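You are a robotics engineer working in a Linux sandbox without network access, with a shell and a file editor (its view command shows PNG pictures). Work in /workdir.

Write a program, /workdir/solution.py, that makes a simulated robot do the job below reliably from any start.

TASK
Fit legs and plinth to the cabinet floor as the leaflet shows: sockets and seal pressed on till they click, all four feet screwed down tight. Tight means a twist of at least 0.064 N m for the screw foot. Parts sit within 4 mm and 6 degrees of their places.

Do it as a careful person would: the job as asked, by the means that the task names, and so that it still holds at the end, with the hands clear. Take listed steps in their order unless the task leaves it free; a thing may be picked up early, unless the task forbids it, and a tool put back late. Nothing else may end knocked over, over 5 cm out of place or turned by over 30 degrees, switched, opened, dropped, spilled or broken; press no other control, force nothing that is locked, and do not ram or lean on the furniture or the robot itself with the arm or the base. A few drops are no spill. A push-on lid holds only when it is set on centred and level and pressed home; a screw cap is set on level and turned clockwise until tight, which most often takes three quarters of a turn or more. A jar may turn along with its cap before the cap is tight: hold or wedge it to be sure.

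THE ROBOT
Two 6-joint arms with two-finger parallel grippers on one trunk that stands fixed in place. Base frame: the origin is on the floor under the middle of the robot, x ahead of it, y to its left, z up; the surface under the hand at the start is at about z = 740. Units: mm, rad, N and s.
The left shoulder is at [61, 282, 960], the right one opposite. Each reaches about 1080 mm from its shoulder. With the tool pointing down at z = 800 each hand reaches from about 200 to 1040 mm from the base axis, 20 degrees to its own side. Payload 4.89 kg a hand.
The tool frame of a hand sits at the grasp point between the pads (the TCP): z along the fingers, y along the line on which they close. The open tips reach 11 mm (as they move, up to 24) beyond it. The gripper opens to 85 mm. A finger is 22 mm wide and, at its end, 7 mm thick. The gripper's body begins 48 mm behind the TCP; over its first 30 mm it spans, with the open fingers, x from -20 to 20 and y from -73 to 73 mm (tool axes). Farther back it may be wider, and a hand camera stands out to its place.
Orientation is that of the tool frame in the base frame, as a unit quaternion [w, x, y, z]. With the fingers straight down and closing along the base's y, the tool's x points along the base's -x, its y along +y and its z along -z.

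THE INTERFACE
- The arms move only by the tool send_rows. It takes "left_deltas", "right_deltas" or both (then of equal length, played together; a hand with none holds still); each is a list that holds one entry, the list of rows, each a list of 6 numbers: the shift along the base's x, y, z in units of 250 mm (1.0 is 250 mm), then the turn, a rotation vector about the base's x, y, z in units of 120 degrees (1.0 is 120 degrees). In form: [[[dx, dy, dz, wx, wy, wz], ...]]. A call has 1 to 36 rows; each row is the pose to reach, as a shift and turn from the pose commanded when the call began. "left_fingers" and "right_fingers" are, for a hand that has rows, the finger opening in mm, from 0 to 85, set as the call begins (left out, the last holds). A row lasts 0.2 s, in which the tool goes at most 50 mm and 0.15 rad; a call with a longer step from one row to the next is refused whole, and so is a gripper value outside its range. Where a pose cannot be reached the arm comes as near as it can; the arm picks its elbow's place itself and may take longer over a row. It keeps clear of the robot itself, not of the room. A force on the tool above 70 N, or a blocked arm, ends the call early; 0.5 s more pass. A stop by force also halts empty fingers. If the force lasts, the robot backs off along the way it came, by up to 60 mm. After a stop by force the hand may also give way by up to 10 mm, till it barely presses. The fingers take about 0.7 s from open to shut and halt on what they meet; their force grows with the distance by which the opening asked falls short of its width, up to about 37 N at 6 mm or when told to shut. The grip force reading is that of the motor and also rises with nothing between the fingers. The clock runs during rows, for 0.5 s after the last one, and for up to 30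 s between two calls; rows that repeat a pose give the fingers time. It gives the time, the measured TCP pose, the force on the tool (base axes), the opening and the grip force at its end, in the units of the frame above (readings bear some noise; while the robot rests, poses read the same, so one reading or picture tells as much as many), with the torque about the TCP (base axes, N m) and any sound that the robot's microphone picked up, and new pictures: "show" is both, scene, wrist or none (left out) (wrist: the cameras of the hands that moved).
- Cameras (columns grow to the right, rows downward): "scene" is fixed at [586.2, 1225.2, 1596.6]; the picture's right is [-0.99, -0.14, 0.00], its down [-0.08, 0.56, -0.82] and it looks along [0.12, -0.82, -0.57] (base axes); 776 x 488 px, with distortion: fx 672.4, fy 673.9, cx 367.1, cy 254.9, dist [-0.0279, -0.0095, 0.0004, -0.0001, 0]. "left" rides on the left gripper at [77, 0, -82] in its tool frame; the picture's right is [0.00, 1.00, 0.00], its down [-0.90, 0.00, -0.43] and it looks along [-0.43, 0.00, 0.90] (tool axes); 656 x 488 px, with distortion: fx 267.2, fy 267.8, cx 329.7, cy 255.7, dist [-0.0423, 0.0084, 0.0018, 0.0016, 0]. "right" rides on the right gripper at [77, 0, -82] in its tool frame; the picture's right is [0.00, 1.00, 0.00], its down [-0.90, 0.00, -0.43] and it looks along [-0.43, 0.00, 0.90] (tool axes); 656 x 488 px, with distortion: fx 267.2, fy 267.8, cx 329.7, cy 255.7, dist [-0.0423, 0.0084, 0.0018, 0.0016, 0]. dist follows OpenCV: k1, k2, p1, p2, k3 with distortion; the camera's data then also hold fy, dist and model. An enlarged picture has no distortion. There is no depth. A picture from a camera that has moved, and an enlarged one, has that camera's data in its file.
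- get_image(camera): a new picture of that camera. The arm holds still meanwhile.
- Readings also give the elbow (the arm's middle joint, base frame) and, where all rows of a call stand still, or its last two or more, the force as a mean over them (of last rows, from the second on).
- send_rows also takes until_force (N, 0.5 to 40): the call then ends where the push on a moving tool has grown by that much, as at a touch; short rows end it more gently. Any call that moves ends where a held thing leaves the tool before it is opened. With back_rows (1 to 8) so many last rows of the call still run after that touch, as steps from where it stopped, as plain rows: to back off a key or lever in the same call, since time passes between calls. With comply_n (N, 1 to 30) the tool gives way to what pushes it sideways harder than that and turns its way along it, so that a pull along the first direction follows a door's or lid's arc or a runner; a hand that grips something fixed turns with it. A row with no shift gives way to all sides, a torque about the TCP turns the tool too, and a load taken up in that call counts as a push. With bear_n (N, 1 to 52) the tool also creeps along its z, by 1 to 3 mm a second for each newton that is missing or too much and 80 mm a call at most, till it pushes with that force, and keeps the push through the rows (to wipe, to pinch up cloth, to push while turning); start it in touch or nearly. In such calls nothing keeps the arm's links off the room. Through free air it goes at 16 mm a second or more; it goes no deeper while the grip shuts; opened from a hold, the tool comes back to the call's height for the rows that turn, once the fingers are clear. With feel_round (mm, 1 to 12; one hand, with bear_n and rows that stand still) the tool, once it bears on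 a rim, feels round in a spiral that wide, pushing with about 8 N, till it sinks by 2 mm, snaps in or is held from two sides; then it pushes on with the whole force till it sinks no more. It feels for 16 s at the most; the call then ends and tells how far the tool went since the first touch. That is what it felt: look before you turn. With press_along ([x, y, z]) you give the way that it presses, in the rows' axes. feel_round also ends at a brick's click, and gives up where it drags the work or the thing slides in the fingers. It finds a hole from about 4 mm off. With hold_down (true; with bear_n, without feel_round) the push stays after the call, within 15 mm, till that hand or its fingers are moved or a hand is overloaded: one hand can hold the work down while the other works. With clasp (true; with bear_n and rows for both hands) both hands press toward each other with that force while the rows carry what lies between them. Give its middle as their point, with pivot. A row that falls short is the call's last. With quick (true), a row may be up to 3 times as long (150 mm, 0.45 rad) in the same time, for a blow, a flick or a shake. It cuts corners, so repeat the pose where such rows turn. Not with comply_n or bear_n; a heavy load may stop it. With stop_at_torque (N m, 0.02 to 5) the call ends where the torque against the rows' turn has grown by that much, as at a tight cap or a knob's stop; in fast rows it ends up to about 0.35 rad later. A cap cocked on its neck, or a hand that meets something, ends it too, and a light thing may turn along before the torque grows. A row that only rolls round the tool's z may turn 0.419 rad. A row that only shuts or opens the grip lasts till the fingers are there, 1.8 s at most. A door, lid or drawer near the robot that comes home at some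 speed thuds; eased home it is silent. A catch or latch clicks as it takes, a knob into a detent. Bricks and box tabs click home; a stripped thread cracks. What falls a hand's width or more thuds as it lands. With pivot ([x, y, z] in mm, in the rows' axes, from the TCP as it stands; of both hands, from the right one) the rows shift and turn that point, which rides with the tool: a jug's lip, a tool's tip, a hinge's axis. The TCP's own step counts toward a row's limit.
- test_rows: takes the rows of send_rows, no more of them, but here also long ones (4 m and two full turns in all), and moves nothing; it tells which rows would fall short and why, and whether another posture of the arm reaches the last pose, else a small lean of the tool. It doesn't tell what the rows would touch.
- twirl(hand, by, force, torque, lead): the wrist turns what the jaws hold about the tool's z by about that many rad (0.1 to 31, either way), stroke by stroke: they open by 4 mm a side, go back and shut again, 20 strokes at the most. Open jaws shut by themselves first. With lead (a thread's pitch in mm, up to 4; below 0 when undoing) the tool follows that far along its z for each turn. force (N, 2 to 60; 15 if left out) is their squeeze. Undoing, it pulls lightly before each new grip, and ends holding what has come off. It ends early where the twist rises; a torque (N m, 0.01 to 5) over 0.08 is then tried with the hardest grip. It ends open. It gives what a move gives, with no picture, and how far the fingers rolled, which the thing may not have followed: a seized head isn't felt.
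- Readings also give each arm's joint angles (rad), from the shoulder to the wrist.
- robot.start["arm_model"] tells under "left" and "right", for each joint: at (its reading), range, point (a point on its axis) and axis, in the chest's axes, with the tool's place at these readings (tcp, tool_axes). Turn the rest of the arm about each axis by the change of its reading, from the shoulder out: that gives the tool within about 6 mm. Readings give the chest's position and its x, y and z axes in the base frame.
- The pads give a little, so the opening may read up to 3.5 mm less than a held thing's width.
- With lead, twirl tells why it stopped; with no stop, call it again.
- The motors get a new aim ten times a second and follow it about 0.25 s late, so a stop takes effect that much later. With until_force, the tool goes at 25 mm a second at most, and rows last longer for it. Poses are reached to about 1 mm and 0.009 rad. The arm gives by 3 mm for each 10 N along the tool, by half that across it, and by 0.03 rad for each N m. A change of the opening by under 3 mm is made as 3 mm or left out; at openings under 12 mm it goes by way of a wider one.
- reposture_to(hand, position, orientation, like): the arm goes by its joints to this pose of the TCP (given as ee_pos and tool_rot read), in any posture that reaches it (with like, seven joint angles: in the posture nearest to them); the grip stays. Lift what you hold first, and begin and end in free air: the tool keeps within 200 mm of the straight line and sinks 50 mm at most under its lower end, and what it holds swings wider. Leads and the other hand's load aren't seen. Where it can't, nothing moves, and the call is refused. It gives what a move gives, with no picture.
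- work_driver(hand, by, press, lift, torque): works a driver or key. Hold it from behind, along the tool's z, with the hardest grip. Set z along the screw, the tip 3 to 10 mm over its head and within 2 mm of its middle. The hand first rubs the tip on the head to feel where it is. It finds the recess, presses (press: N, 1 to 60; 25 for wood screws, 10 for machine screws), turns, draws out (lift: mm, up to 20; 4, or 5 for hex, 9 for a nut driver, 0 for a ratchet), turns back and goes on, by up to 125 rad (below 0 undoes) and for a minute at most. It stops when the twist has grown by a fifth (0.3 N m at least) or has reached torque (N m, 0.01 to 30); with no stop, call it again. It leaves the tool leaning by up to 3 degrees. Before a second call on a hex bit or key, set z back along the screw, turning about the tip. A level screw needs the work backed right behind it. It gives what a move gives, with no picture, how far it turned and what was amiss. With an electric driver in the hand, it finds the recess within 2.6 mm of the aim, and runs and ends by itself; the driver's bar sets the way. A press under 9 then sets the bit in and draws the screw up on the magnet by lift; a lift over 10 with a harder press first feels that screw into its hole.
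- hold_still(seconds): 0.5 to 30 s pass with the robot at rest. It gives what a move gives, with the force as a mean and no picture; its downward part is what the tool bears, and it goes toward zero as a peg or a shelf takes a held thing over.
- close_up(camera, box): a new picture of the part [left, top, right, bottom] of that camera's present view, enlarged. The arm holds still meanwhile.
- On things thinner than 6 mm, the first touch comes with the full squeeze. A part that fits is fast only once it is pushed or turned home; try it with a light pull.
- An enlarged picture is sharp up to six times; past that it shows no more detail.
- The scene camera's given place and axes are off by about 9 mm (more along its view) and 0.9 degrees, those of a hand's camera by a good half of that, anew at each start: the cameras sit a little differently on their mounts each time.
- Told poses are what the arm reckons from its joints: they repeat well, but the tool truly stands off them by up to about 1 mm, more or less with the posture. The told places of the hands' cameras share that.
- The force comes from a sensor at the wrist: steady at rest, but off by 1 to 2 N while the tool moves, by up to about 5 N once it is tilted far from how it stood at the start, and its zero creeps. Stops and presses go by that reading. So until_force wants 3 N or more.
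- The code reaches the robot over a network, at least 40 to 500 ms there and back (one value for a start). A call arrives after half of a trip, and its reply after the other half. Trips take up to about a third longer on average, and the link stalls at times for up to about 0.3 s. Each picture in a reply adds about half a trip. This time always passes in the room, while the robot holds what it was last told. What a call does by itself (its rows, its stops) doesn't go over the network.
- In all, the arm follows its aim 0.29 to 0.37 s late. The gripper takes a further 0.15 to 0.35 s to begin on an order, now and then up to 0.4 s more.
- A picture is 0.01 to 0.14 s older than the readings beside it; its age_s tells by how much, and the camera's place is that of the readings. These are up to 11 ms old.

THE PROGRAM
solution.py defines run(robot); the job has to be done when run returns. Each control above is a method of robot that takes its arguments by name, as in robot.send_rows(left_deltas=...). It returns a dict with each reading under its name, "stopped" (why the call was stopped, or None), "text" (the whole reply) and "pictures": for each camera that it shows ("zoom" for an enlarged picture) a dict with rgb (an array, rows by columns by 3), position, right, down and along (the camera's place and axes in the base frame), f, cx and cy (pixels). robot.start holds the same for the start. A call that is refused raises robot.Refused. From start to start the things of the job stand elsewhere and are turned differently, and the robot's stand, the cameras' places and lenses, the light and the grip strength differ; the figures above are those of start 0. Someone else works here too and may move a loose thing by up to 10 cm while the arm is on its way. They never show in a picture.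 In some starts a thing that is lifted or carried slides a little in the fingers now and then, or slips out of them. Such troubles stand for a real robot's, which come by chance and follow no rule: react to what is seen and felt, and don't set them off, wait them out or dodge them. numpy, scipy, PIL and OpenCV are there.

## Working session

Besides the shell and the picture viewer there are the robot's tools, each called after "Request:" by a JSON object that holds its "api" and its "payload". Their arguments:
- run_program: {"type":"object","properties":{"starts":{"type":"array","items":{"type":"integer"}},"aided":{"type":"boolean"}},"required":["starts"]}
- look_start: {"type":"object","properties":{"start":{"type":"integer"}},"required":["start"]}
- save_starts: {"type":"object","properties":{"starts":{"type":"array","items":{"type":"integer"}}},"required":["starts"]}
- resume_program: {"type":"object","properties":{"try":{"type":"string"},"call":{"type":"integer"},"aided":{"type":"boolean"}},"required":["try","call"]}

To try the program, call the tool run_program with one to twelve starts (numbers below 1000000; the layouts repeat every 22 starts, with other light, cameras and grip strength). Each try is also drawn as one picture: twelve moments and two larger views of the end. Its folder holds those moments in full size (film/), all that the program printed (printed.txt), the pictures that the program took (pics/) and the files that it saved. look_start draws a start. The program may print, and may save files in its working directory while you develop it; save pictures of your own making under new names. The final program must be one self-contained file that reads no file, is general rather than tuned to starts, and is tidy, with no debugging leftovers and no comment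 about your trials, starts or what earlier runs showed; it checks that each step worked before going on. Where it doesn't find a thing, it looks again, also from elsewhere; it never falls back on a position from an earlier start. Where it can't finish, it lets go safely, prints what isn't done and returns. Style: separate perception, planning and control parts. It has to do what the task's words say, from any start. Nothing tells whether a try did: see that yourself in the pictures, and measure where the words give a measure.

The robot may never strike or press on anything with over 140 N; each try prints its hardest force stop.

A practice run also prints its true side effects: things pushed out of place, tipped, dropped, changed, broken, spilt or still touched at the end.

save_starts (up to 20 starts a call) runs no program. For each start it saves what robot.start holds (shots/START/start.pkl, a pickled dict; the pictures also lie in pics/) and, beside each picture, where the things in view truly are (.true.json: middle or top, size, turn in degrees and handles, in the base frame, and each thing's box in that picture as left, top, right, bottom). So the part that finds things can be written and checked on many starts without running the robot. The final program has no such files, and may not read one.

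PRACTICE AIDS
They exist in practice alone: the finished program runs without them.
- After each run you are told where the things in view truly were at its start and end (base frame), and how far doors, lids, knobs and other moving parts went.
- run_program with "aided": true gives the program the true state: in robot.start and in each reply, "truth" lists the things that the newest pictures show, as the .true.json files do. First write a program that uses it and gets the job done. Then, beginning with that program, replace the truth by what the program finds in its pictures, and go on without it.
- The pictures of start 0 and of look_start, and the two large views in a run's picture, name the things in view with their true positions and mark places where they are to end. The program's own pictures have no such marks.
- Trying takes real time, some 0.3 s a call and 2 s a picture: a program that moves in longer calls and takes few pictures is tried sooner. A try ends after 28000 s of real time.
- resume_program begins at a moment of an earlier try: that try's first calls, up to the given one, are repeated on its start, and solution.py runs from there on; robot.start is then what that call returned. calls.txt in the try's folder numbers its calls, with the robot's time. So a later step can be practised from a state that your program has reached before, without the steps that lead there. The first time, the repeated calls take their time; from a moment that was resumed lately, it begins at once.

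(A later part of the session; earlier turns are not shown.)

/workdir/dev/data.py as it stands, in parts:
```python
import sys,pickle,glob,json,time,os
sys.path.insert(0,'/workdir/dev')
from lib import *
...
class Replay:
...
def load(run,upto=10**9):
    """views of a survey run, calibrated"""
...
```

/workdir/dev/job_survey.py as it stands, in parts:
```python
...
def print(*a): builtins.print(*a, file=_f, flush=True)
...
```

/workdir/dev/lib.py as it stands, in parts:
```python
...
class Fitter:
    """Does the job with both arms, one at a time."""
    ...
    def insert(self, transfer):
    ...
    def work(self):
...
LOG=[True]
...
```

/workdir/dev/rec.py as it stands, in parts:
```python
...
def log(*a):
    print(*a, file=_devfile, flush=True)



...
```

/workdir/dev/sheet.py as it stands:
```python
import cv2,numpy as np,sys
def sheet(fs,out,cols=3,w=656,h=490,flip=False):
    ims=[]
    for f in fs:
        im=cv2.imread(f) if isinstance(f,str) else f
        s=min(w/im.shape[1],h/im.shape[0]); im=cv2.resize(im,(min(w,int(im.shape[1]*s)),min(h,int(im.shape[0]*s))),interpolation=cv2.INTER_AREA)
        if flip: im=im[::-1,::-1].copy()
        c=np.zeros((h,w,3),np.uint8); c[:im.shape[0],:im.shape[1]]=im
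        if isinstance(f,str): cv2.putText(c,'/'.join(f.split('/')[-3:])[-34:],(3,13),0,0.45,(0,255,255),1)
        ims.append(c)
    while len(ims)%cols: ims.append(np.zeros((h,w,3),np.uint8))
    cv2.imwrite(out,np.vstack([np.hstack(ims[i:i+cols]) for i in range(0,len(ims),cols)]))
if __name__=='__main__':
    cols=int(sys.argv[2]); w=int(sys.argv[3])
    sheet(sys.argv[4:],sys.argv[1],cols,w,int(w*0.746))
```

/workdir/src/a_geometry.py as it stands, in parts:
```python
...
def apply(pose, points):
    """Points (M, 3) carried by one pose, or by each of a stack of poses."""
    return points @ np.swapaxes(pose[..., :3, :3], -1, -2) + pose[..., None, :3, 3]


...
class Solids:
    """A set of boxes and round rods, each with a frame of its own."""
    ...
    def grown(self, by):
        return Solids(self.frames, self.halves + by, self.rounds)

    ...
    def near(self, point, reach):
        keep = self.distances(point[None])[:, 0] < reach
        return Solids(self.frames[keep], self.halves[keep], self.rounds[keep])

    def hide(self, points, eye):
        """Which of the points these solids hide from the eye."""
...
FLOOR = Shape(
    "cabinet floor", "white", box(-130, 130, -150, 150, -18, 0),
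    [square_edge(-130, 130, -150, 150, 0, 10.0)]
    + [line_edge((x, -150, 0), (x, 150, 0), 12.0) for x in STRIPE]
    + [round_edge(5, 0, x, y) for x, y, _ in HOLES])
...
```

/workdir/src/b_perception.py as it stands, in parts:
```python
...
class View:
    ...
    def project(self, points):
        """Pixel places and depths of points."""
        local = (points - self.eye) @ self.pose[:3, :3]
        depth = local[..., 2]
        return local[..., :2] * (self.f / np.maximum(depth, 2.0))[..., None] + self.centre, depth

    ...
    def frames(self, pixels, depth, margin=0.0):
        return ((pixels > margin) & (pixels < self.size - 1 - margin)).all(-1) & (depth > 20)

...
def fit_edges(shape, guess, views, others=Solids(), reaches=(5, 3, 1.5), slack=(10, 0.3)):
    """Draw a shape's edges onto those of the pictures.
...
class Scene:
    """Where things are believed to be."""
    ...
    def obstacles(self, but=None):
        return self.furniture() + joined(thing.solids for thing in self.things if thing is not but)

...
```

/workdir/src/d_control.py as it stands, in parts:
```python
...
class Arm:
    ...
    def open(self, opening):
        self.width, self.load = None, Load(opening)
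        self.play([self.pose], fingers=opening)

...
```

Request:
{"api": "run_program", "payload": {"starts": [22,23,31,24], "aided": true}}

```text
start 22: the program ran to its end; ended at 178 s after 97 calls; force stops 0; side effects: none; picture: runs/014_start22/film.png
truly, at the start (base frame, mm): leg tube middle [856.0, 477.0, 756.0], turned -177.0 degrees; leg tube middle [974.0, 470.0, 756.0], turned 163.0 degrees; leg tube middle [807.0, 232.0, 802.0], turned -71.0 degrees; leg tube middle [929.0, 188.0, 802.0], turned -38.0 degrees; plinth clip middle [778.0, 178.0, 764.0], turned -90.0 degrees; plinth clip middle [948.0, -314.0, 764.0], turned 45.0 degrees; plinth board middle [795.0, -434.0, 813.0], turned 180.0 degrees; leg socket middle [670.0, 370.0, 774.0], turned -90.0 degrees; screw foot middle [690.0, -238.0, 769.0], turned -90.0 degrees; leg socket middle [648.0, 267.0, 774.0], turned -167.0 degrees; screw foot middle [690.0, -324.0, 769.0], turned -90.0 degrees; leg socket middle [773.0, 308.0, 774.0], turned 131.0 degrees; screw foot middle [785.0, -238.0, 769.0], turned -90.0 degrees; leg socket middle [678.0, 181.0, 772.0], turned 71.0 degrees; screw foot middle [765.0, -324.0, 769.0], turned 165.0 degrees; plinth seal middle [795.0, -385.0, 766.0], turned 0.0 degrees
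truly, at the end (base frame, mm): leg tube middle [856.0, 477.0, 756.0], turned -177.0 degrees; leg tube middle [974.0, 470.0, 756.0], turned 163.0 degrees; leg tube middle [807.0, 232.0, 802.0], turned -71.0 degrees; leg tube middle [929.0, 188.0, 802.0], turned -38.0 degrees; plinth clip middle [778.0, 178.0, 764.0], turned -90.0 degrees; plinth clip middle [948.0, -314.0, 764.0], turned 45.0 degrees; plinth board middle [795.0, -434.0, 813.0], turned 180.0 degrees; leg socket middle [670.0, 370.0, 774.0], turned -90.0 degrees; screw foot middle [690.0, -238.0, 769.0], turned -90.0 degrees; leg socket middle [648.0, 267.0, 774.0], turned -167.0 degrees; screw foot middle [690.0, -324.0, 769.0], turned -90.0 degrees; leg socket middle [773.0, 308.0, 774.0], turned 131.0 degrees; screw foot middle [785.0, -238.0, 769.0], turned -90.0 degrees; leg socket middle [841.0, -139.0, 787.0], turned 90.0 degrees; screw foot middle [765.0, -324.0, 769.0], turned 165.0 degrees; plinth seal middle [795.0, -385.0, 766.0], turned 0.0 degrees
Not done: a leg socket could not be fitted
[dev] real 485 s (robot 339, cpu 127), sim 178 s, calls 97, pictures 39

start 23: the program ran to its end; ended at 363 s after 184 calls; force stops 0; side effects: wl leg0 is still touched; picture: runs/014_start23/film.png
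truly, at the start (base frame, mm): leg tube middle [641.0, 287.0, 802.0], turned -66.0 degrees; leg tube middle [921.0, 465.0, 805.0], turned -90.0 degrees; leg tube middle [758.0, 329.0, 802.0], turned -91.0 degrees; leg tube middle [972.0, 577.0, 756.0], turned 173.0 degrees; plinth clip middle [778.0, 278.0, 764.0], turned -90.0 degrees; plinth clip middle [965.0, -184.0, 763.0], turned 102.0 degrees; plinth board middle [795.0, -334.0, 813.0], turned 180.0 degrees; leg socket middle [670.0, 470.0, 774.0], turned -90.0 degrees; screw foot middle [690.0, -138.0, 769.0], turned -90.0 degrees; leg socket middle [670.0, 370.0, 774.0], turned -90.0 degrees; screw foot middle [631.0, -215.0, 769.0], turned 161.0 degrees; leg socket middle [778.0, 417.0, 774.0], turned 167.0 degrees; screw foot middle [869.0, -190.0, 769.0], turned -9.0 degrees; leg socket middle [949.0, 312.0, 772.0], turned -109.0 degrees; screw foot middle [792.0, -165.0, 769.0], turned -92.0 degrees; plinth seal middle [795.0, -285.0, 766.0], turned 0.0 degrees
truly, at the end (base frame, mm): leg tube middle [839.0, -30.0, 864.0], turned -90.0 degrees; leg tube middle [921.0, 465.0, 805.0], turned -90.0 degrees; leg tube middle [758.0, 329.0, 802.0], turned -91.0 degrees; leg tube middle [972.0, 577.0, 756.0], turned 173.0 degrees; plinth clip middle [778.0, 278.0, 764.0], turned -90.0 degrees; plinth clip middle [966.0, -184.0, 763.0], turned 102.0 degrees; plinth board middle [795.0, -334.0, 813.0], turned 180.0 degrees; leg socket middle [708.0, -30.0, 780.0], turned -90.0 degrees; screw foot middle [690.0, -138.0, 769.0], turned -90.0 degrees; leg socket middle [838.0, 170.0, 780.0], turned -90.0 degrees; screw foot middle [631.0, -215.0, 769.0], turned 161.0 degrees; leg socket middle [708.0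, 170.0, 780.0], turned 90.0 degrees; screw foot middle [869.0, -190.0, 769.0], turned -9.0 degrees; leg socket middle [838.0, -30.0, 780.0], turned -90.0 degrees; screw foot middle [792.0, -165.0, 769.0], turned -92.0 degrees; plinth seal middle [795.0, -285.0, 766.0], turned 0.0 degrees
Not done: the leg tube does not go in
[dev] real 790 s (robot 734, cpu 36), sim 363 s, calls 184, pictures 55

start 31: the program ran to its end; ended at 355 s after 194 calls; force stops 0; side effects: none; picture: runs/014_start31/film.png
truly, at the start (base frame, mm): leg tube middle [828.0, 481.0, 756.0], turned -179.0 degrees; leg tube middle [987.0, 226.0, 802.0], turned -57.0 degrees; leg tube middle [998.0, 486.0, 756.0], turned -3.0 degrees; leg tube middle [939.0, 157.0, 802.0], turned 41.0 degrees; plinth clip middle [750.0, 172.0, 764.0], turned 122.0 degrees; plinth clip middle [985.0, -321.0, 764.0], turned 171.0 degrees; plinth board middle [845.0, -434.0, 813.0], turned -180.0 degrees; leg socket middle [663.0, 407.0, 760.0], turned 65.0 degrees; screw foot middle [740.0, -238.0, 769.0], turned -90.0 degrees; leg socket middle [720.0, 270.0, 774.0], turned -90.0 degrees; screw foot middle [740.0, -324.0, 769.0], turned -90.0 degrees; leg socket middle [764.0, 372.0, 772.0], turned 90.0 degrees; screw foot middle [836.0, -253.0, 769.0], turned 99.0 degrees; leg socket middle [815.0, 261.0, 774.0], turned -31.0 degrees; screw foot middle [835.0, -324.0, 769.0], turned -90.0 degrees; plinth seal middle [845.0, -385.0, 766.0], turned 0.0 degrees
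truly, at the end (base frame, mm): leg tube middle [828.0, 481.0, 756.0], turned -179.0 degrees; leg tube middle [987.0, 226.0, 802.0], turned -57.0 degrees; leg tube middle [998.0, 486.0, 756.0], turned -3.0 degrees; leg tube middle [939.0, 157.0, 802.0], turned 41.0 degrees; plinth clip middle [750.0, 172.0, 764.0], turned 122.0 degrees; plinth clip middle [985.0, -321.0, 764.0], turned 171.0 degrees; plinth board middle [845.0, -434.0, 813.0], turned 180.0 degrees; leg socket middle [663.0, 407.0, 760.0], turned 65.0 degrees; screw foot middle [740.0, -238.0, 769.0], turned -90.0 degrees; leg socket middle [888.0, -129.0, 780.0], turned -90.0 degrees; screw foot middle [740.0, -324.0, 769.0], turned -90.0 degrees; leg socket middle [758.0, -129.0, 780.0], turned 90.0 degrees; screw foot middle [836.0, -253.0, 769.0], turned 99.0 degrees; leg socket middle [889.0, 71.0, 780.0], turned -90.0 degrees; screw foot middle [835.0, -324.0, 769.0], turned -90.0 degrees; plinth seal middle [845.0, -385.0, 766.0], turned 0.0 degrees
Not done: a leg socket could not be fitted
[dev] real 636 s (robot 567, cpu 49), sim 355 s, calls 194, pictures 73

start 24: the program ran to its end; ended at 556 s after 286 calls; force stops 0; side effects: none; picture: runs/014_start24/film.png
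truly, at the start (base frame, mm): leg tube middle [858.0, 354.0, 802.0], turned 35.0 degrees; leg tube middle [1030.0, 538.0, 756.0], turned 95.0 degrees; leg tube middle [916.0, 366.0, 802.0], turned -151.0 degrees; leg tube middle [1024.0, 411.0, 756.0], turned 83.0 degrees; plinth clip middle [682.0, 392.0, 764.0], turned -82.0 degrees; plinth clip middle [977.0, -74.0, 758.0], turned -163.0 degrees; plinth board middle [795.0, -234.0, 813.0], turned 180.0 degrees; leg socket middle [646.0, 588.0, 774.0], turned 158.0 degrees; screw foot middle [654.0, -36.0, 769.0], turned 113.0 degrees; leg socket middle [670.0, 470.0, 774.0], turned -90.0 degrees; screw foot middle [655.0, -122.0, 769.0], turned -34.0 degrees; leg socket middle [758.0, 556.0, 774.0], turned 95.0 degrees; screw foot middle [785.0, -38.0, 769.0], turned -90.0 degrees; leg socket middle [780.0, 462.0, 774.0], turned 152.0 degrees; screw foot middle [853.0, -122.0, 769.0], turned -72.0 degrees; plinth seal middle [795.0, -185.0, 766.0], turned 0.0 degrees
truly, at the end (base frame, mm): leg tube middle [839.0, 271.0, 828.0], turned 0.0 degrees; leg tube middle [709.0, 70.0, 828.0], turned 180.0 degrees; leg tube middle [839.0, 70.0, 828.0], turned 180.0 degrees; leg tube middle [709.0, 271.0, 828.0], turned 180.0 degrees; plinth clip middle [852.0, 70.0, 812.0], turned -90.0 degrees; plinth clip middle [675.0, 399.0, 764.0], turned -89.0 degrees; plinth board middle [795.0, -234.0, 813.0], turned 180.0 degrees; leg socket middle [709.0, 70.0, 780.0], turned 90.0 degrees; screw foot middle [654.0, -36.0, 769.0], turned 113.0 degrees; leg socket middle [839.0, 70.0, 780.0], turned -90.0 degrees; screw foot middle [655.0, -122.0, 769.0], turned -34.0 degrees; leg socket middle [839.0, 270.0, 780.0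], turned 90.0 degrees; screw foot middle [785.0, -38.0, 769.0], turned -90.0 degrees; leg socket middle [709.0, 270.0, 780.0], turned 90.0 degrees; screw foot middle [853.0, -122.0, 769.0], turned -72.0 degrees; plinth seal middle [795.0, -185.0, 766.0], turned 0.0 degrees
Not done: a plinth clip could not be fitted
[dev] real 1016 s (robot 943, cpu 52), sim 556 s, calls 286, pictures 84
```

```bash
cd /workdir && cat runs/014_start24/dev.txt | grep -v "found\|changed by" | cut -c1-170 | head -150
```

```text
calibrated right 5 [0.32 0.69 0.34] [795.71 169.09 768.94]
calibrated left 5 [  0.94   3.1  -14.33] [794.9  169.09 769.15]
   watch 
leg socket 0 [78 s]: left from [670. 469. 773.] tilt 0 cost 0.0 
   watch clip84/155 cket62/164 cket71/214 cket76/214
  pre-grasp q 0.80/214 d[ 0.2  0.3 -0.2] r[ 0.2  0.4 -0.1]
  at grasp [ 0.3 -0.2 -0.7]
  gripped 43.9 [-0.11 -0.55  0.34]
  lifted 43.9 [-0.1 -0.5 -0.3]
  in hand q 0.81/186 d[-0.4 -0.4 -0.1] r[-0.  -0.3  0. ]
  host q 0.00/0 d[0. 0. 0.] r[0. 0. 0.]
  touch h 7.8 [-0.1  0. ] [ 0.8  0.3 -2.6]
    ! ['heard: snap']
  press h -0.3 [-0.1 -0.2] [-10.9   5.   37. ]
  relaxed h -0.3 [-0.6  0.3] [ 2.4 -0.2  0.5]
  inspect q 0.80/214 d[-0.5 -0.8  0.3] r[-0.3  0.2 -0. ]
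  off seat d[-1.1 -0.4 -0. ] r[-0.   0.1 -0.2]
leg socket 1 [138 s]: left from [758. 555. 773.] tilt 0 cost 0.1 
   watch clip84/127 cket68/231 cket78/205 cket72/224 tube63/129
  pre-grasp q 0.77/231 d[-0.2  0.3  0.4] r[0.1 0.3 0.1]
  at grasp [-0.6 -0.6  0.3]
  gripped 43.7 [-0.2  -0.37  0.62]
  lifted 43.7 [-0.2 -0.7 -0.5]
  in hand q 0.76/197 d[ 0.  -0.5  0.4] r[-0.  -0.3  0.1]
  host q 0.00/0 d[0. 0. 0.] r[0. 0. 0.]
  touch h 7.2 [-0.4  0.2] [ 0.1 -0.4 -2.5]
    ! ['heard: snap']
  press h -0.7 [-0.1 -0.1] [-14.5   0.7  37.1]
  relaxed h -1.0 [-1.6  0.3] [ 2.  -0.5  0.6]
  inspect q 0.73/231 d[-0.3  0.2  1.3] r[-0.3  0.4 -0.1]
  off seat d[-1.9  0.4  0.3] r[-0.5  0.3 -0. ]
leg socket 2 [182 s]: left from [646. 587. 773.] tilt 0 cost 0.0 
   watch clip86/159 cket81/224 cket68/231 tube73/192
  pre-grasp q 0.79/231 d[-0.3  0.6  0.2] r[ 0.6  0.9 -0. ]
  at grasp [ 0.3 -0.4 -0.4]
  gripped 43.7 [-0.47 -0.21  0.93]
  lifted 43.7 [-0.6 -0.1 -0.4]
  in hand q 0.87/199 d[-0.7 -0.4 -0.2] r[-0.5 -0.2 -0.1]
  host q 0.00/0 d[0. 0. 0.] r[0. 0. 0.]
  touch h 7.5 [-0.8  0. ] [ 0.7 -0.8 -0.5]
    ! ['heard: snap']
  press h -0.1 [-0.5 -0.5] [-12.2   3.4  38.7]
  relaxed h -0.1 [-1.  -0.1] [ 1.6 -1.   0. ]
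  inspect q 0.81/229 d[-0.2  0.4  0.3] r[0.7 0.6 0.2]
  off seat d[-1.1  0.3  0.2] r[0.5 0.2 0.2]
leg socket 3 [221 s]: left from [780. 461. 773.] tilt 0 cost 0.0 
   watch clip78/154 cket73/232 tube69/161 tube65/107
  pre-grasp q 0.79/232 d[-0.2  0.6  0.2] r[0.8 0.6 0.6]
  at grasp [0.2 0.2 0.3]
  gripped 43.7 [-0.1  -0.52  0.63]
  lifted 43.7 [-0.1 -0.2 -0.4]
  in hand q 0.84/197 d[-0.8 -0.4  0.3] r[-0.6 -0.6 -0.2]
  host q 0.00/0 d[0. 0. 0.] r[0. 0. 0.]
  touch h 10.5 [0.  0.2] [ 0.4  0.8 -0. ]
    ! ['heard: snap']
  press h -1.3 [-0.3  0.1] [-11.3   1.4  38.1]
  relaxed h -0.7 [-0.8  0.4] [ 2.2 -1.1 -0.1]
  inspect q 0.80/232 d[-0.6  0.7  1. ] r[0.4 0.3 0. ]
  off seat d[-1.2  1.1  0.3] r[ 0.3 -0.3  0.1]
leg tube 0 [258 s]: left from [916. 365. 801.] tilt 0 cost 0.0 
   watch tube70/42 tube62/195 tube63/173
  pre-grasp q 0.73/173 d[-0.   0.7  0.3] r[ 0.   0.  -0.4]
  at grasp [ 0.1 -0.5 -0.3]
  gripped 31.9 [-0.76 -0.81  0.65]
  lifted 31.9 [ 0.  -0.5 -0.2]
  in hand q 0.70/160 d[-0.2 -0.7  0. ] r[-0.2  0.   0.8]
  host q 0.72/190 d[0.4 1.6 0. ] r[0.  0.  0.3]
  touch h 19.9 [ 0.3 -0.4] [-0.5  0.3  0.3]
    ! ['stopped in row 5 (left hand): it sank and bears again, or is held from two sides; the commanded pose is now the measured one']
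  felt h 0.5 [0.9 1.2] [-0.9  0.8  6.8]
  relaxed h 2.4 [0.8 1. ] [ 0.2 -0.1 -0.4]
  inspect q 0.90/126 d[-0.7 -0.6 -1.5] r[ 1.  -0.1  0.3]
  off seat d[-0.7  1.3  0.9] r[-0.1  0.2  0.1]
leg tube 1 [302 s]: left from [858. 353. 801.] tilt 0 cost 0.0 
   watch tube71/173
  pre-grasp q 0.79/173 d[0.2 0.8 0.3] r[ 0.2 -0.1  0.1]
  at grasp [ 0.1 -0.5  0.5]
  gripped 31.9 [-0.17 -0.78  0.89]
  lifted 31.9 [-0.6 -0.3 -0.3]
  in hand q 0.71/156 d[-0.1 -0.9  0. ] r[-0.  -0.2 -0.8]
  host q 0.70/192 d[ 1.   0.6 -0.1] r[ 0.  -0.   0.1]
  touch h 0.2 [-0.2 -0.1] [-0.7  0.2  1.2]
  relaxed h 0.2 [-0.2 -0.1] [-0.7  0.2  1.2]
  inspect q 0.88/124 d[-0.   0.2  0.2] r[-0.   0.3  0.3]
  off seat d[-1.   1.2  0.6] r[0.1 0.1 0. ]
leg tube 2 [333 s]: left from [1030.  537.  755.] tilt 120 cost 13.3 rest
   watch tube75/227 tube75/231
  pre-grasp q 0.78/228 d[-0.   0.8  0.1] r[ 0.6 -0.5 -0. ]
  at grasp [-0.5 -0.6  0. ]
  gripped 31.9 [-1.29  0.25  1.91]
  lifted 31.9 [-1.1  0.8  0.7]
  in hand q 0.72/225 d[-0.5 -0.5  0.4] r[ 0.1 -0.7  0.3]
  inspect q 0.78/231 d[-0.   0.2 -1.4] r[ 0.6 -1.2  0.2]
leg tube 2 [368 s]: left from [676. 669. 755.] tilt 50 cost 5.1 
   watch tube71/190
  pre-grasp q 0.72/189 d[0.1 0.1 0.2] r[0.2 1.  0.1]
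  at grasp [0.7 0.1 0.5]
  gripped 31.9 [-0.54 -0.38  0.  ]
  lifted 31.9 [-0.1 -0.2 -0.9]
  in hand q 0.77/157 d[ 1.  -0.7 -0.7] r[-0.8  0.7 -0.2]
  host q 0.82/157 d[ 0.   0.6 -0.2] r[-0.  -0.  -0.1]
  touch h 0.3 [-0.2 -0. ] [-0.8  0.1  0.3]
  relaxed h 0.3 [-0.2 -0. ] [-0.8  0.1  0.3]
  inspect q 0.84/123 d[-1.2 -0.  -0.4] r[-0.4  2.1 -0. ]
  off seat d[-2.3  0.6 -0.1] r[-0.3  2.   0. ]
leg tube 3 [404 s]: left from [1024.  410.  755.] tilt 105 cost 13.9 rest
   watch tube68/236
  pre-grasp q 0.66/236 d[0.3 0.5 0.2] r[ 0.  -0.2  0. ]
  at grasp [ 0.4 -0.9  0.3]
  gripped 31.9 [-0.48 -0.22  1.33]
  lifted 31.9 [-0.3 -0.7 -0.3]
  in hand q 0.75/230 d[ 0.2 -0.6  0.6] r[ 0.7 -1.3  0.7]
  inspect q 0.73/237 d[-0.  -0.4 -0.8] r[ 0.8 -0.7  0.3]
leg tube 3 [439 s]: left from [676. 669. 755.] tilt 60 cost 6.0 
   watch tube72/182
  pre-grasp q 0.70/183 d[0.5 0.2 0.3] r[0.  0.1 0. ]
  at grasp [ 0.1 -0.4  0.1]
  gripped 31.9 [ 0.15 -0.06  0.3 ]
  lifted 31.9 [-0.2 -0.5 -0.7]
  in hand q 0.76/167 d[ 0.7 -0.5 -0.5] r[0.  0.2 0.1]
  host q 0.80/158 d[-0.2  0.1 -0. ] r[-0.   0.  -0.2]
  touch h 0.4 [ 0.2 -0.3] [-0.7 -0.1  0.2]
  relaxed h 0.4 [ 0.2 -0.3] [-0.7 -0.1  0.2]
  inspect q 0.88/88 d[-1.1  0.1 -2.7] r[-0.1 -0.4 -0. ]
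  off seat d[-2.3  0.9 -2. ] r[ 0.  -0.6  0.1]
plinth clip 0 [472 s]: left from [682. 391. 764.] tilt 0 cost 3.6 
   watch clip80/175
  pre-grasp q 0.86/175 d[-0.   0.2 -0.5] r[-0.4 -0.1  0.1]
  at grasp [-0.2 -0.5  0.4]
  gripped 42.0 [0.1  0.07 0.7 ]
  lifted 42.0 [-0.2 -0.3  0.6]
  in hand q 0.86/156 d[-0.5 -0.6  0.1] r[-0.  -0.2 -1. ]
  host q 0.88/85 d[ 0.5 -0.4  0. ] r[-0.2 -0.3  0. ]
  touch h -1.8 [-0.   0.3] [ 0.6  0.2 -0.8]
  relaxed h -1.8 [-0.   0.3] [ 0.6  0.2 -0.8]
  inspect q 0.93/111 d[-0.3  0.   0.3] r[-0.3  0.1 -0.6]
  off seat d[ -0.3   0.  -13.7] r[-0.3  0.1 -0.6]
plinth clip 1 [40 s]: right from [978. -75. 756.] tilt 50 cost 12.4 rest
   watch clip72/170 foot70/68
  pre-grasp q 0.89/172 d[0.9 0.8 1. ] r[-0.3 -2.  -0.3]
  at grasp [-0.4  0.5 -0. ]
  gripped 42.0 [-0.02 -0.56  1.14]
  lifted 42.0 [-0.9 -0.1 -0.1]
  in hand q 0.90/119 d[ 0.6  0.2 -0.6] r[ 0.4 -0.5  0.7]
  inspect q 0.89/170 d[-0.4 -0.1  0. ] r[ 0.1 -0.  -0. ]
plinth clip 1 [520 s]: left from [675. 400. 764.] tilt 0 cost 3.7 
TROUBLE no free way for the right arm
plinth clip 1 [520 s]: left from [675. 400. 764.] tilt 0 cost 3.7 
TROUBLE no free way for the right arm
plinth clip 1 [520 s]: left from [675. 400. 764.] tilt 0 cost 3.7 
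```

```bash
cd /workdir && for s in 22 23 31; do echo == $s; grep -v "found\|changed by\|watch\|at grasp\|gripped\|lifted" runs/014_start$s/dev.txt | cut -c1-130 | tail -n 22; done; ls runs/014_start23/*.jpg | head -30 | xargs -n1 basename | tr '\n' ' '; python3 dev/sheet.py pics/dbg.png 4 460 runs/014_start23/s00[12]*.jpg runs/014_start23/s01[3-6]*.jpg runs/014_start22/s00[23]*.jpg
```

```text
== 22
calibrated right 5 [-2.04  2.43 -6.34] [795.13 -30.87 770.16]
calibrated left 5 [-2.27 -2.8  -8.21] [794.33 -30.48 768.99]
leg socket 0 [40 s]: right from [678. 181. 771.] tilt 0 cost 0.0 
  pre-grasp q 0.75/229 d[ 0.1 -0.9  1.2] r[-0.3  0.4 -0.4]
  in hand q 0.77/199 d[-0.4 -0.1 -0.3] r[ 0.4 -0.4  0.4]
  host q 0.00/0 d[0. 0. 0.] r[0. 0. 0.]
  touch h 11.4 [-0.1  0.1] [-0.1  0.3  0.8]
  press h 10.3 [1.3 0.2] [-8.4 -2.5 40.9]
    ! ['stopped in row 5 (right hand): it sank and bears again, or is held from two sides; the commanded pose is now the measured 
  felt h 3.9 [-3.2  1.8] [-0.8  0.3 19.8]
  relaxed h 4.0 [-3.2  1.7] [-0.4 -0.2 -0.7]
  in hand q 0.73/200 d[ 0.2 -0.1 -0.5] r[-0.8  3.   0.3]
  host q 0.00/0 d[0. 0. 0.] r[0. 0. 0.]
  touch h 16.2 [-0.2 -1.1] [ 1.3  0.6 -4.9]
    ! ['heard: snap']
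  press h 7.5 [-0.1 -0.8] [-8.7 -2.7 31.9]
  relaxed h 7.5 [-0.1 -0.8] [0.8 0.6 1.9]
  inspect q 0.27/227 d[2.2 2.1 0.7] r[-0.9  0.2 -0.3]
TROUBLE the leg socket did not stay where it was put
== 23
  off seat d[-2.1  0.7  0. ] r[0.4 0.2 0.2]
leg tube 0 [41 s]: right from [641. 286. 801.] tilt 10 cost 0.1 
  pre-grasp q 0.80/178 d[ 0.6 -0.1  0.7] r[ 0.3  0.2 -0.6]
  in hand q 0.77/145 d[-0.6 -0.8  0. ] r[-0.2 -0.1  0.5]
  host q 0.66/179 d[1.1 0.8 0.3] r[-0.  -0.   0.4]
  touch h 21.2 [-0.4 -0.2] [-0.5 -0.4  1. ]
    ! ['stopped in row 5 (right hand): it sank and bears again, or is held from two sides; the commanded pose is now the measured 
  felt h 1.6 [-0.3  0. ] [-1.5 -1.1  5.2]
  relaxed h 3.4 [-0.4  0. ] [-0.6 -0.2 -0.2]
  in hand q 0.77/145 d[0.3 0.1 0.3] r[-0.1  0.   0. ]
  host q 0.65/178 d[1.  1.  0.1] r[ 0.  -0.   0.5]
  touch h 21.3 [-0.2 -0.1] [-0.2  0.   0.2]
    ! ['stopped in row 5 (right hand): it sank and bears again, or is held from two sides; the commanded pose is now the measured 
  felt h 1.3 [-0.7  0.1] [-1.1 -0.7  4.8]
  relaxed h 3.1 [-0.7 -0.1] [ 0.1  0.1 -0.1]
  in hand q 0.76/143 d[-0.  -0.3  0.3] r[0.2 0.1 0.1]
  host q 0.67/180 d[1.1 0.9 0.2] r[-0.  -0.   0.3]
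  touch h 20.5 [-0.5 -0.1] [-0.2 -0.2  0.7]
    ! ['stopped in row 5 (right hand): it sank and bears again, or is held from two sides; the commanded pose is now the measured 
  felt h 0.7 [-0.4 -0.1] [-1.1 -1.1  5.4]
  relaxed h 2.6 [-0.5 -0.4] [-0.2  0.4 -0.4]
TROUBLE the leg tube does not go in
== 31
leg socket 2 [192 s]: left from [764. 372. 770.] tilt 0 cost 0.2 
  pre-grasp q 0.73/210 d[ 0.7  0.4 -0.2] r[ 0.1  0.4 -0.4]
  in hand q 0.72/186 d[-0.1 -0.5  0.7] r[-0.  -0.2 -0. ]
  host q 0.78/22 d[-1.   0.7  0. ] r[-0.  -0.  -0.6]
  touch h 7.1 [ 0.4 -0. ] [ 0.1 -0.7 -1.7]
    ! ['heard: snap']
  press h -0.4 [ 0.4 -0.8] [-9.6  5.8 37.2]
  relaxed h -0.4 [ 0.1 -0.6] [-0.5  0.2  0.9]
  inspect q 0.71/214 d[-0.2 -0.2  0.1] r[ 0.3 -0.   0.2]
  off seat d[-2.3  0.8 -0.3] r[ 0.1  0.  -0.3]
leg socket 3 [233 s]: left from [663. 406. 760.] tilt 0 cost 0.2 
TROUBLE a plinth clip has moved
leg socket 3 [240 s]: left from [663. 406. 760.] tilt 0 cost 0.2 
TROUBLE a plinth clip has moved
leg socket 3 [262 s]: left from [663. 406. 760.] tilt 0 cost 0.2 
TROUBLE a plinth clip has moved
leg socket 3 [286 s]: left from [663. 406. 760.] tilt 0 cost 0.2 
TROUBLE a plinth clip has moved
leg socket 3 [310 s]: left from [663. 406. 760.] tilt 0 cost 0.2 
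TROUBLE a plinth clip has moved
leg socket 3 [334 s]: left from [663. 406. 760.] tilt 0 cost 0.2 
TROUBLE a plinth clip has moved
s001_hand_socket.jpg s002_host_floor.jpg s003_after_socket.jpg s004_hand_socket.jpg s005_host_floor.jpg s006_after_socket.jpg s007_hand_socket.jpg s008_host_floor.jpg s009_after_socket.jpg s010_hand_socket.jpg s011_host_floor.jpg s012_after_socket.jpg s013_hand_tube.jpg s014_host_socket.jpg s015_hand_tube.jpg s016_host_socket.jpg s017_hand_tube.jpg s018_host_socket.jpg 
```

View /workdir/pics/dbg.png

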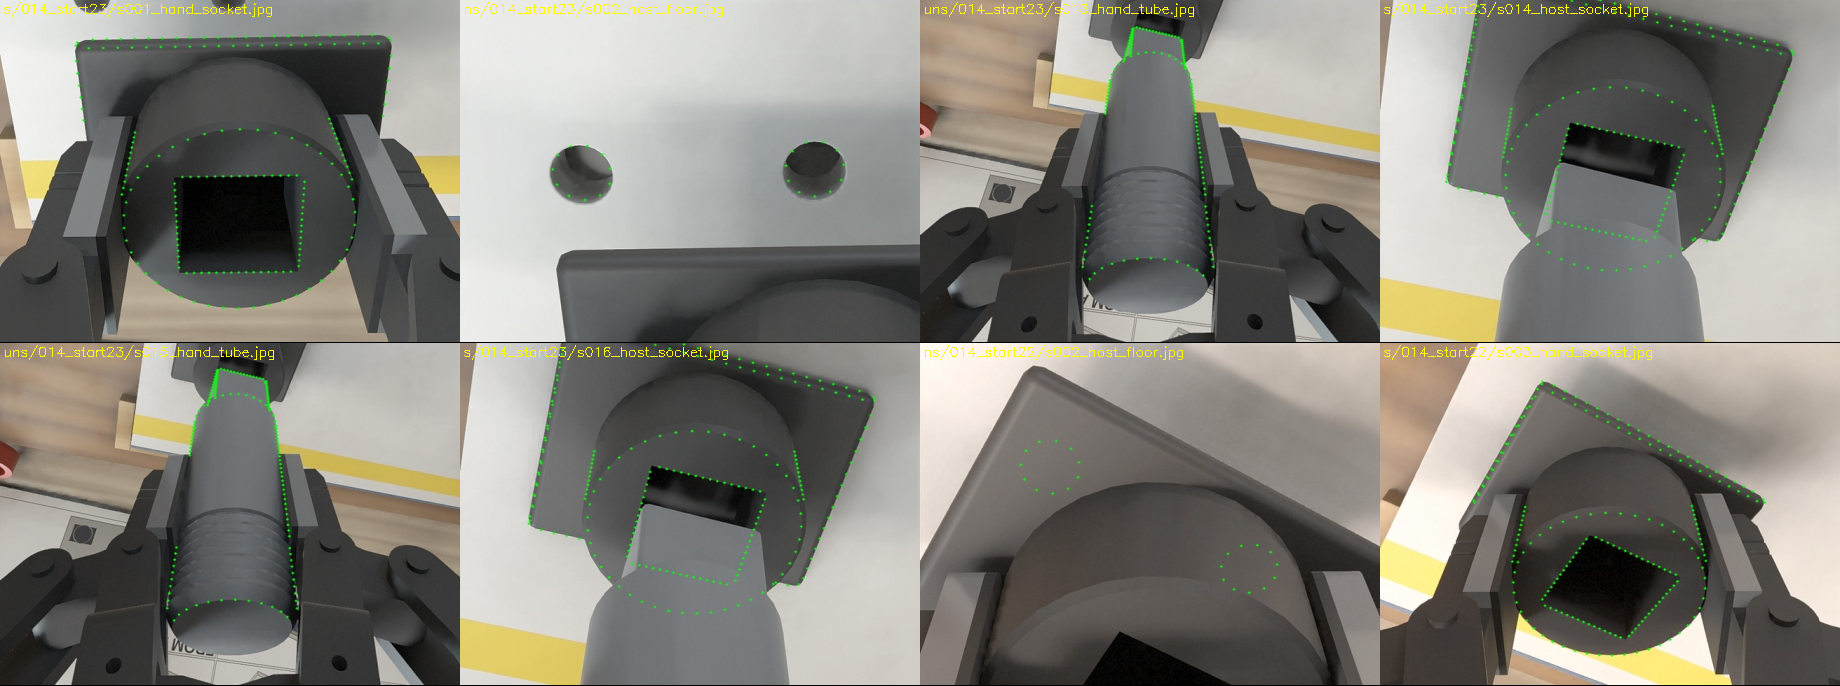

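```bash
cd /workdir && grep "watch" runs/014_start31/dev.txt | tail -n 3; tail -n 12 runs/014_start22/dev.txt | cut -c1-150; cat > dev/replay.py <<'EOF'
"""offline re-run of the current source on a logged run; stops where the calls diverge"""
import sys; sys.path.insert(0,'/workdir/dev')
from data import *
os.makedirs('/tmp/rp',exist_ok=True); os.chdir('/tmp/rp')
class Stop(BaseException): pass
def replay(run,upto=None,quiet=True):
    R=Replay(os.path.join('/workdir',run))
    if upto: R.log=R.log[:upto+1]
    lib.LOG[0]=not quiet; F=Fitter(R)
    try: F.work()
    except SystemExit as e: print('exit',e,R.n)
    except Trouble as e: print('trouble',e,R.n)
    except Stop: pass
    lib.LOG[0]=True
    return F,R
EOF
cat > dev/dbg7.py <<'EOF'
from replay import *
old=Scene.refit
def refit(self,thing,views,slack,reaches=(3,1.5,1)):
    if thing.shape is FLOOR:
        others=self.obstacles(thing).near(thing.centre, thing.shape.radius + 150).grown(-1)
        v=views[0]; P=apply(thing.pose,FLOOR.edges[:,:3]); P=P[v.frames(*v.project(P),4)]
        for f,h,r in others:
            n=Solids([f],[h],[r]).hide(P,v.eye).sum()
            if n: print(n,len(P),f[:3,3],h,r)
        print(fit_edges(FLOOR,thing.pose,views,Solids(),reaches,slack).pose[:3,3]-thing.pose[:3,3])
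        raise Stop
    return old(self,thing,views,slack,reaches)
Scene.refit=refit
replay('runs/014_start23')
EOF
cd dev; python3 dbg7.py; cd ..; python3 dev/sheet.py pics/dbg.png 3 560 runs/014_start22/s005*.jpg $(ls runs/014_start22/pics/*_right.png | tail -n 1) $(ls runs/014_start31/pics/*_left.png | tail -n 1)
```

```text
   watch clip67/189 tube69/119 cket70/230 clip24/138
   watch oard69/1686 seal81/901 clip46/136 tube28/392 foot70/535 foot72/331 foot68/528 foot72/357 tube63/344 tube68/345
   watch clip67/189 tube71/116 cket69/230 clip22/118
    ! ['heard: snap']
  press h 7.5 [-0.1 -0.8] [-8.7 -2.7 31.9]
  relaxed h 7.5 [-0.1 -0.8] [0.8 0.6 1.9]
  inspect q 0.27/227 d[2.2 2.1 0.7] r[-0.9  0.2 -0.3]
TROUBLE the leg socket did not stay where it was put
   watch oard69/1397 seal87/848 clip68/960 clip71/733 tube67/570 tube48/211 tube49/363 cket53/398 cket62/215 tube72/522 foot73/532 foot70/545 foot69/3
  found leg socket [ 840.9 -139.8  787. ] lean 2 q 0.75
TROUBLE no way is found to bring a leg socket to its place
TROUBLE no way is found to bring a leg socket to its place
TROUBLE no way is found to bring a leg socket to its place
TROUBLE no way is found to bring a leg socket to its place
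TROUBLE no way is found to bring a leg socket to its place
[0.31 1.09 0.02]
```

View /workdir/pics/dbg.png

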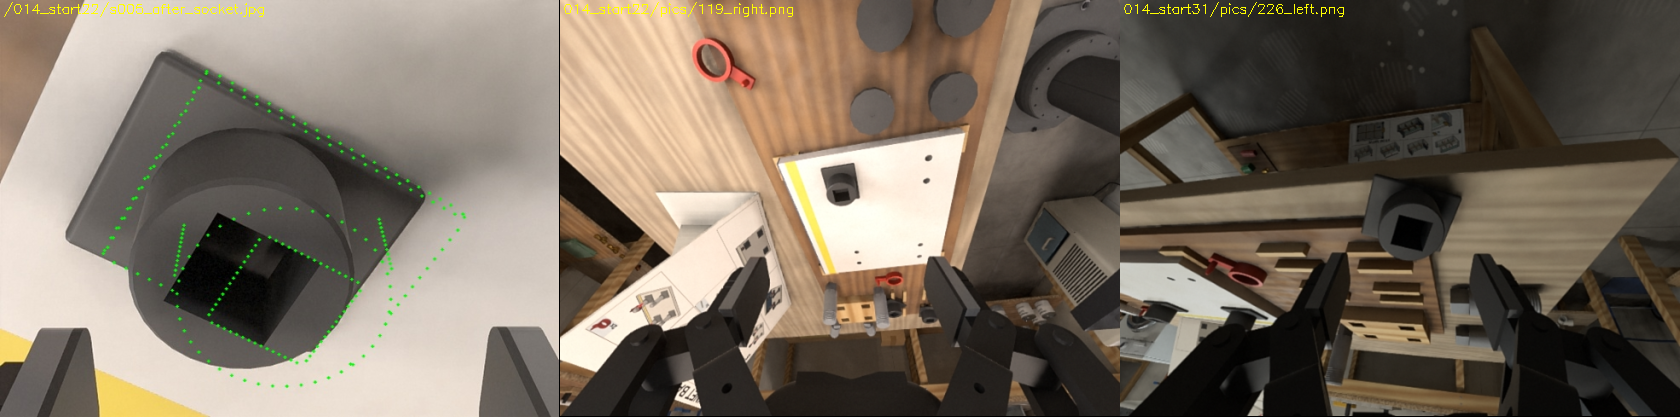

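```bash
cd /workdir && sed -i 's/014_start23/014_start24/' dev/dbg7.py && (cd dev; python3 dbg7.py) ; python3 - <<'EOF'
import json,glob
out=[]
for s in range(22):
    seen={}
    for f in glob.glob(f'shots/{s}/pics/*.true.json'):
        for t in json.load(open(f))['things']: seen[(t['name'],tuple(t['centre']))]=t
    se=[t for t in seen.values() if 'seal' in t['name']][0]['centre']
    odd=[f"{t['name'].split()[1][:2]}{t['tilt']:.0f}" for t in seen.values() if t['tilt']>10]
    out.append(f"{s}:({se[0]-795:.0f},{se[1]+385:.0f}) "+','.join(sorted(odd)))
print('\n'.join(out))
EOF
```

```text
22 22 [840.15  70.13 796.28] [32.  24.   1.5] False
7 22 [840.07  70.13 810.78] [21. 21. 11.] True
[-0.52 -0.2   0.  ]
0:(0,0) tu90,tu90
1:(0,100) cl21,tu90
2:(0,200) cl23,tu90,tu90
3:(0,100) cl19,fo74,so12,so25,so25,tu90
4:(0,0) so24,so24,so25,tu90
5:(0,0) tu90,tu90,tu90,tu90
6:(50,200) so25,so33
7:(0,100) cl29,so26,tu90,tu90
8:(0,100) cl25,so19,so25,tu90,tu90,tu90
9:(50,0) so25,so25,tu90,tu90
10:(50,150) 
11:(0,0) tu90,tu90
12:(0,100) cl19,so23,tu90
13:(0,0) cl33,so22,tu90
14:(0,100) fo74,so25,so97,tu90
15:(0,0) so19,tu90,tu90
16:(0,100) so26
17:(0,100) so24,tu90,tu90
18:(0,100) tu90,tu90
19:(0,100) so24,so25
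20:(0,0) so23,tu65,tu90
21:(0,100) cl25,so19,tu90,tu90
```

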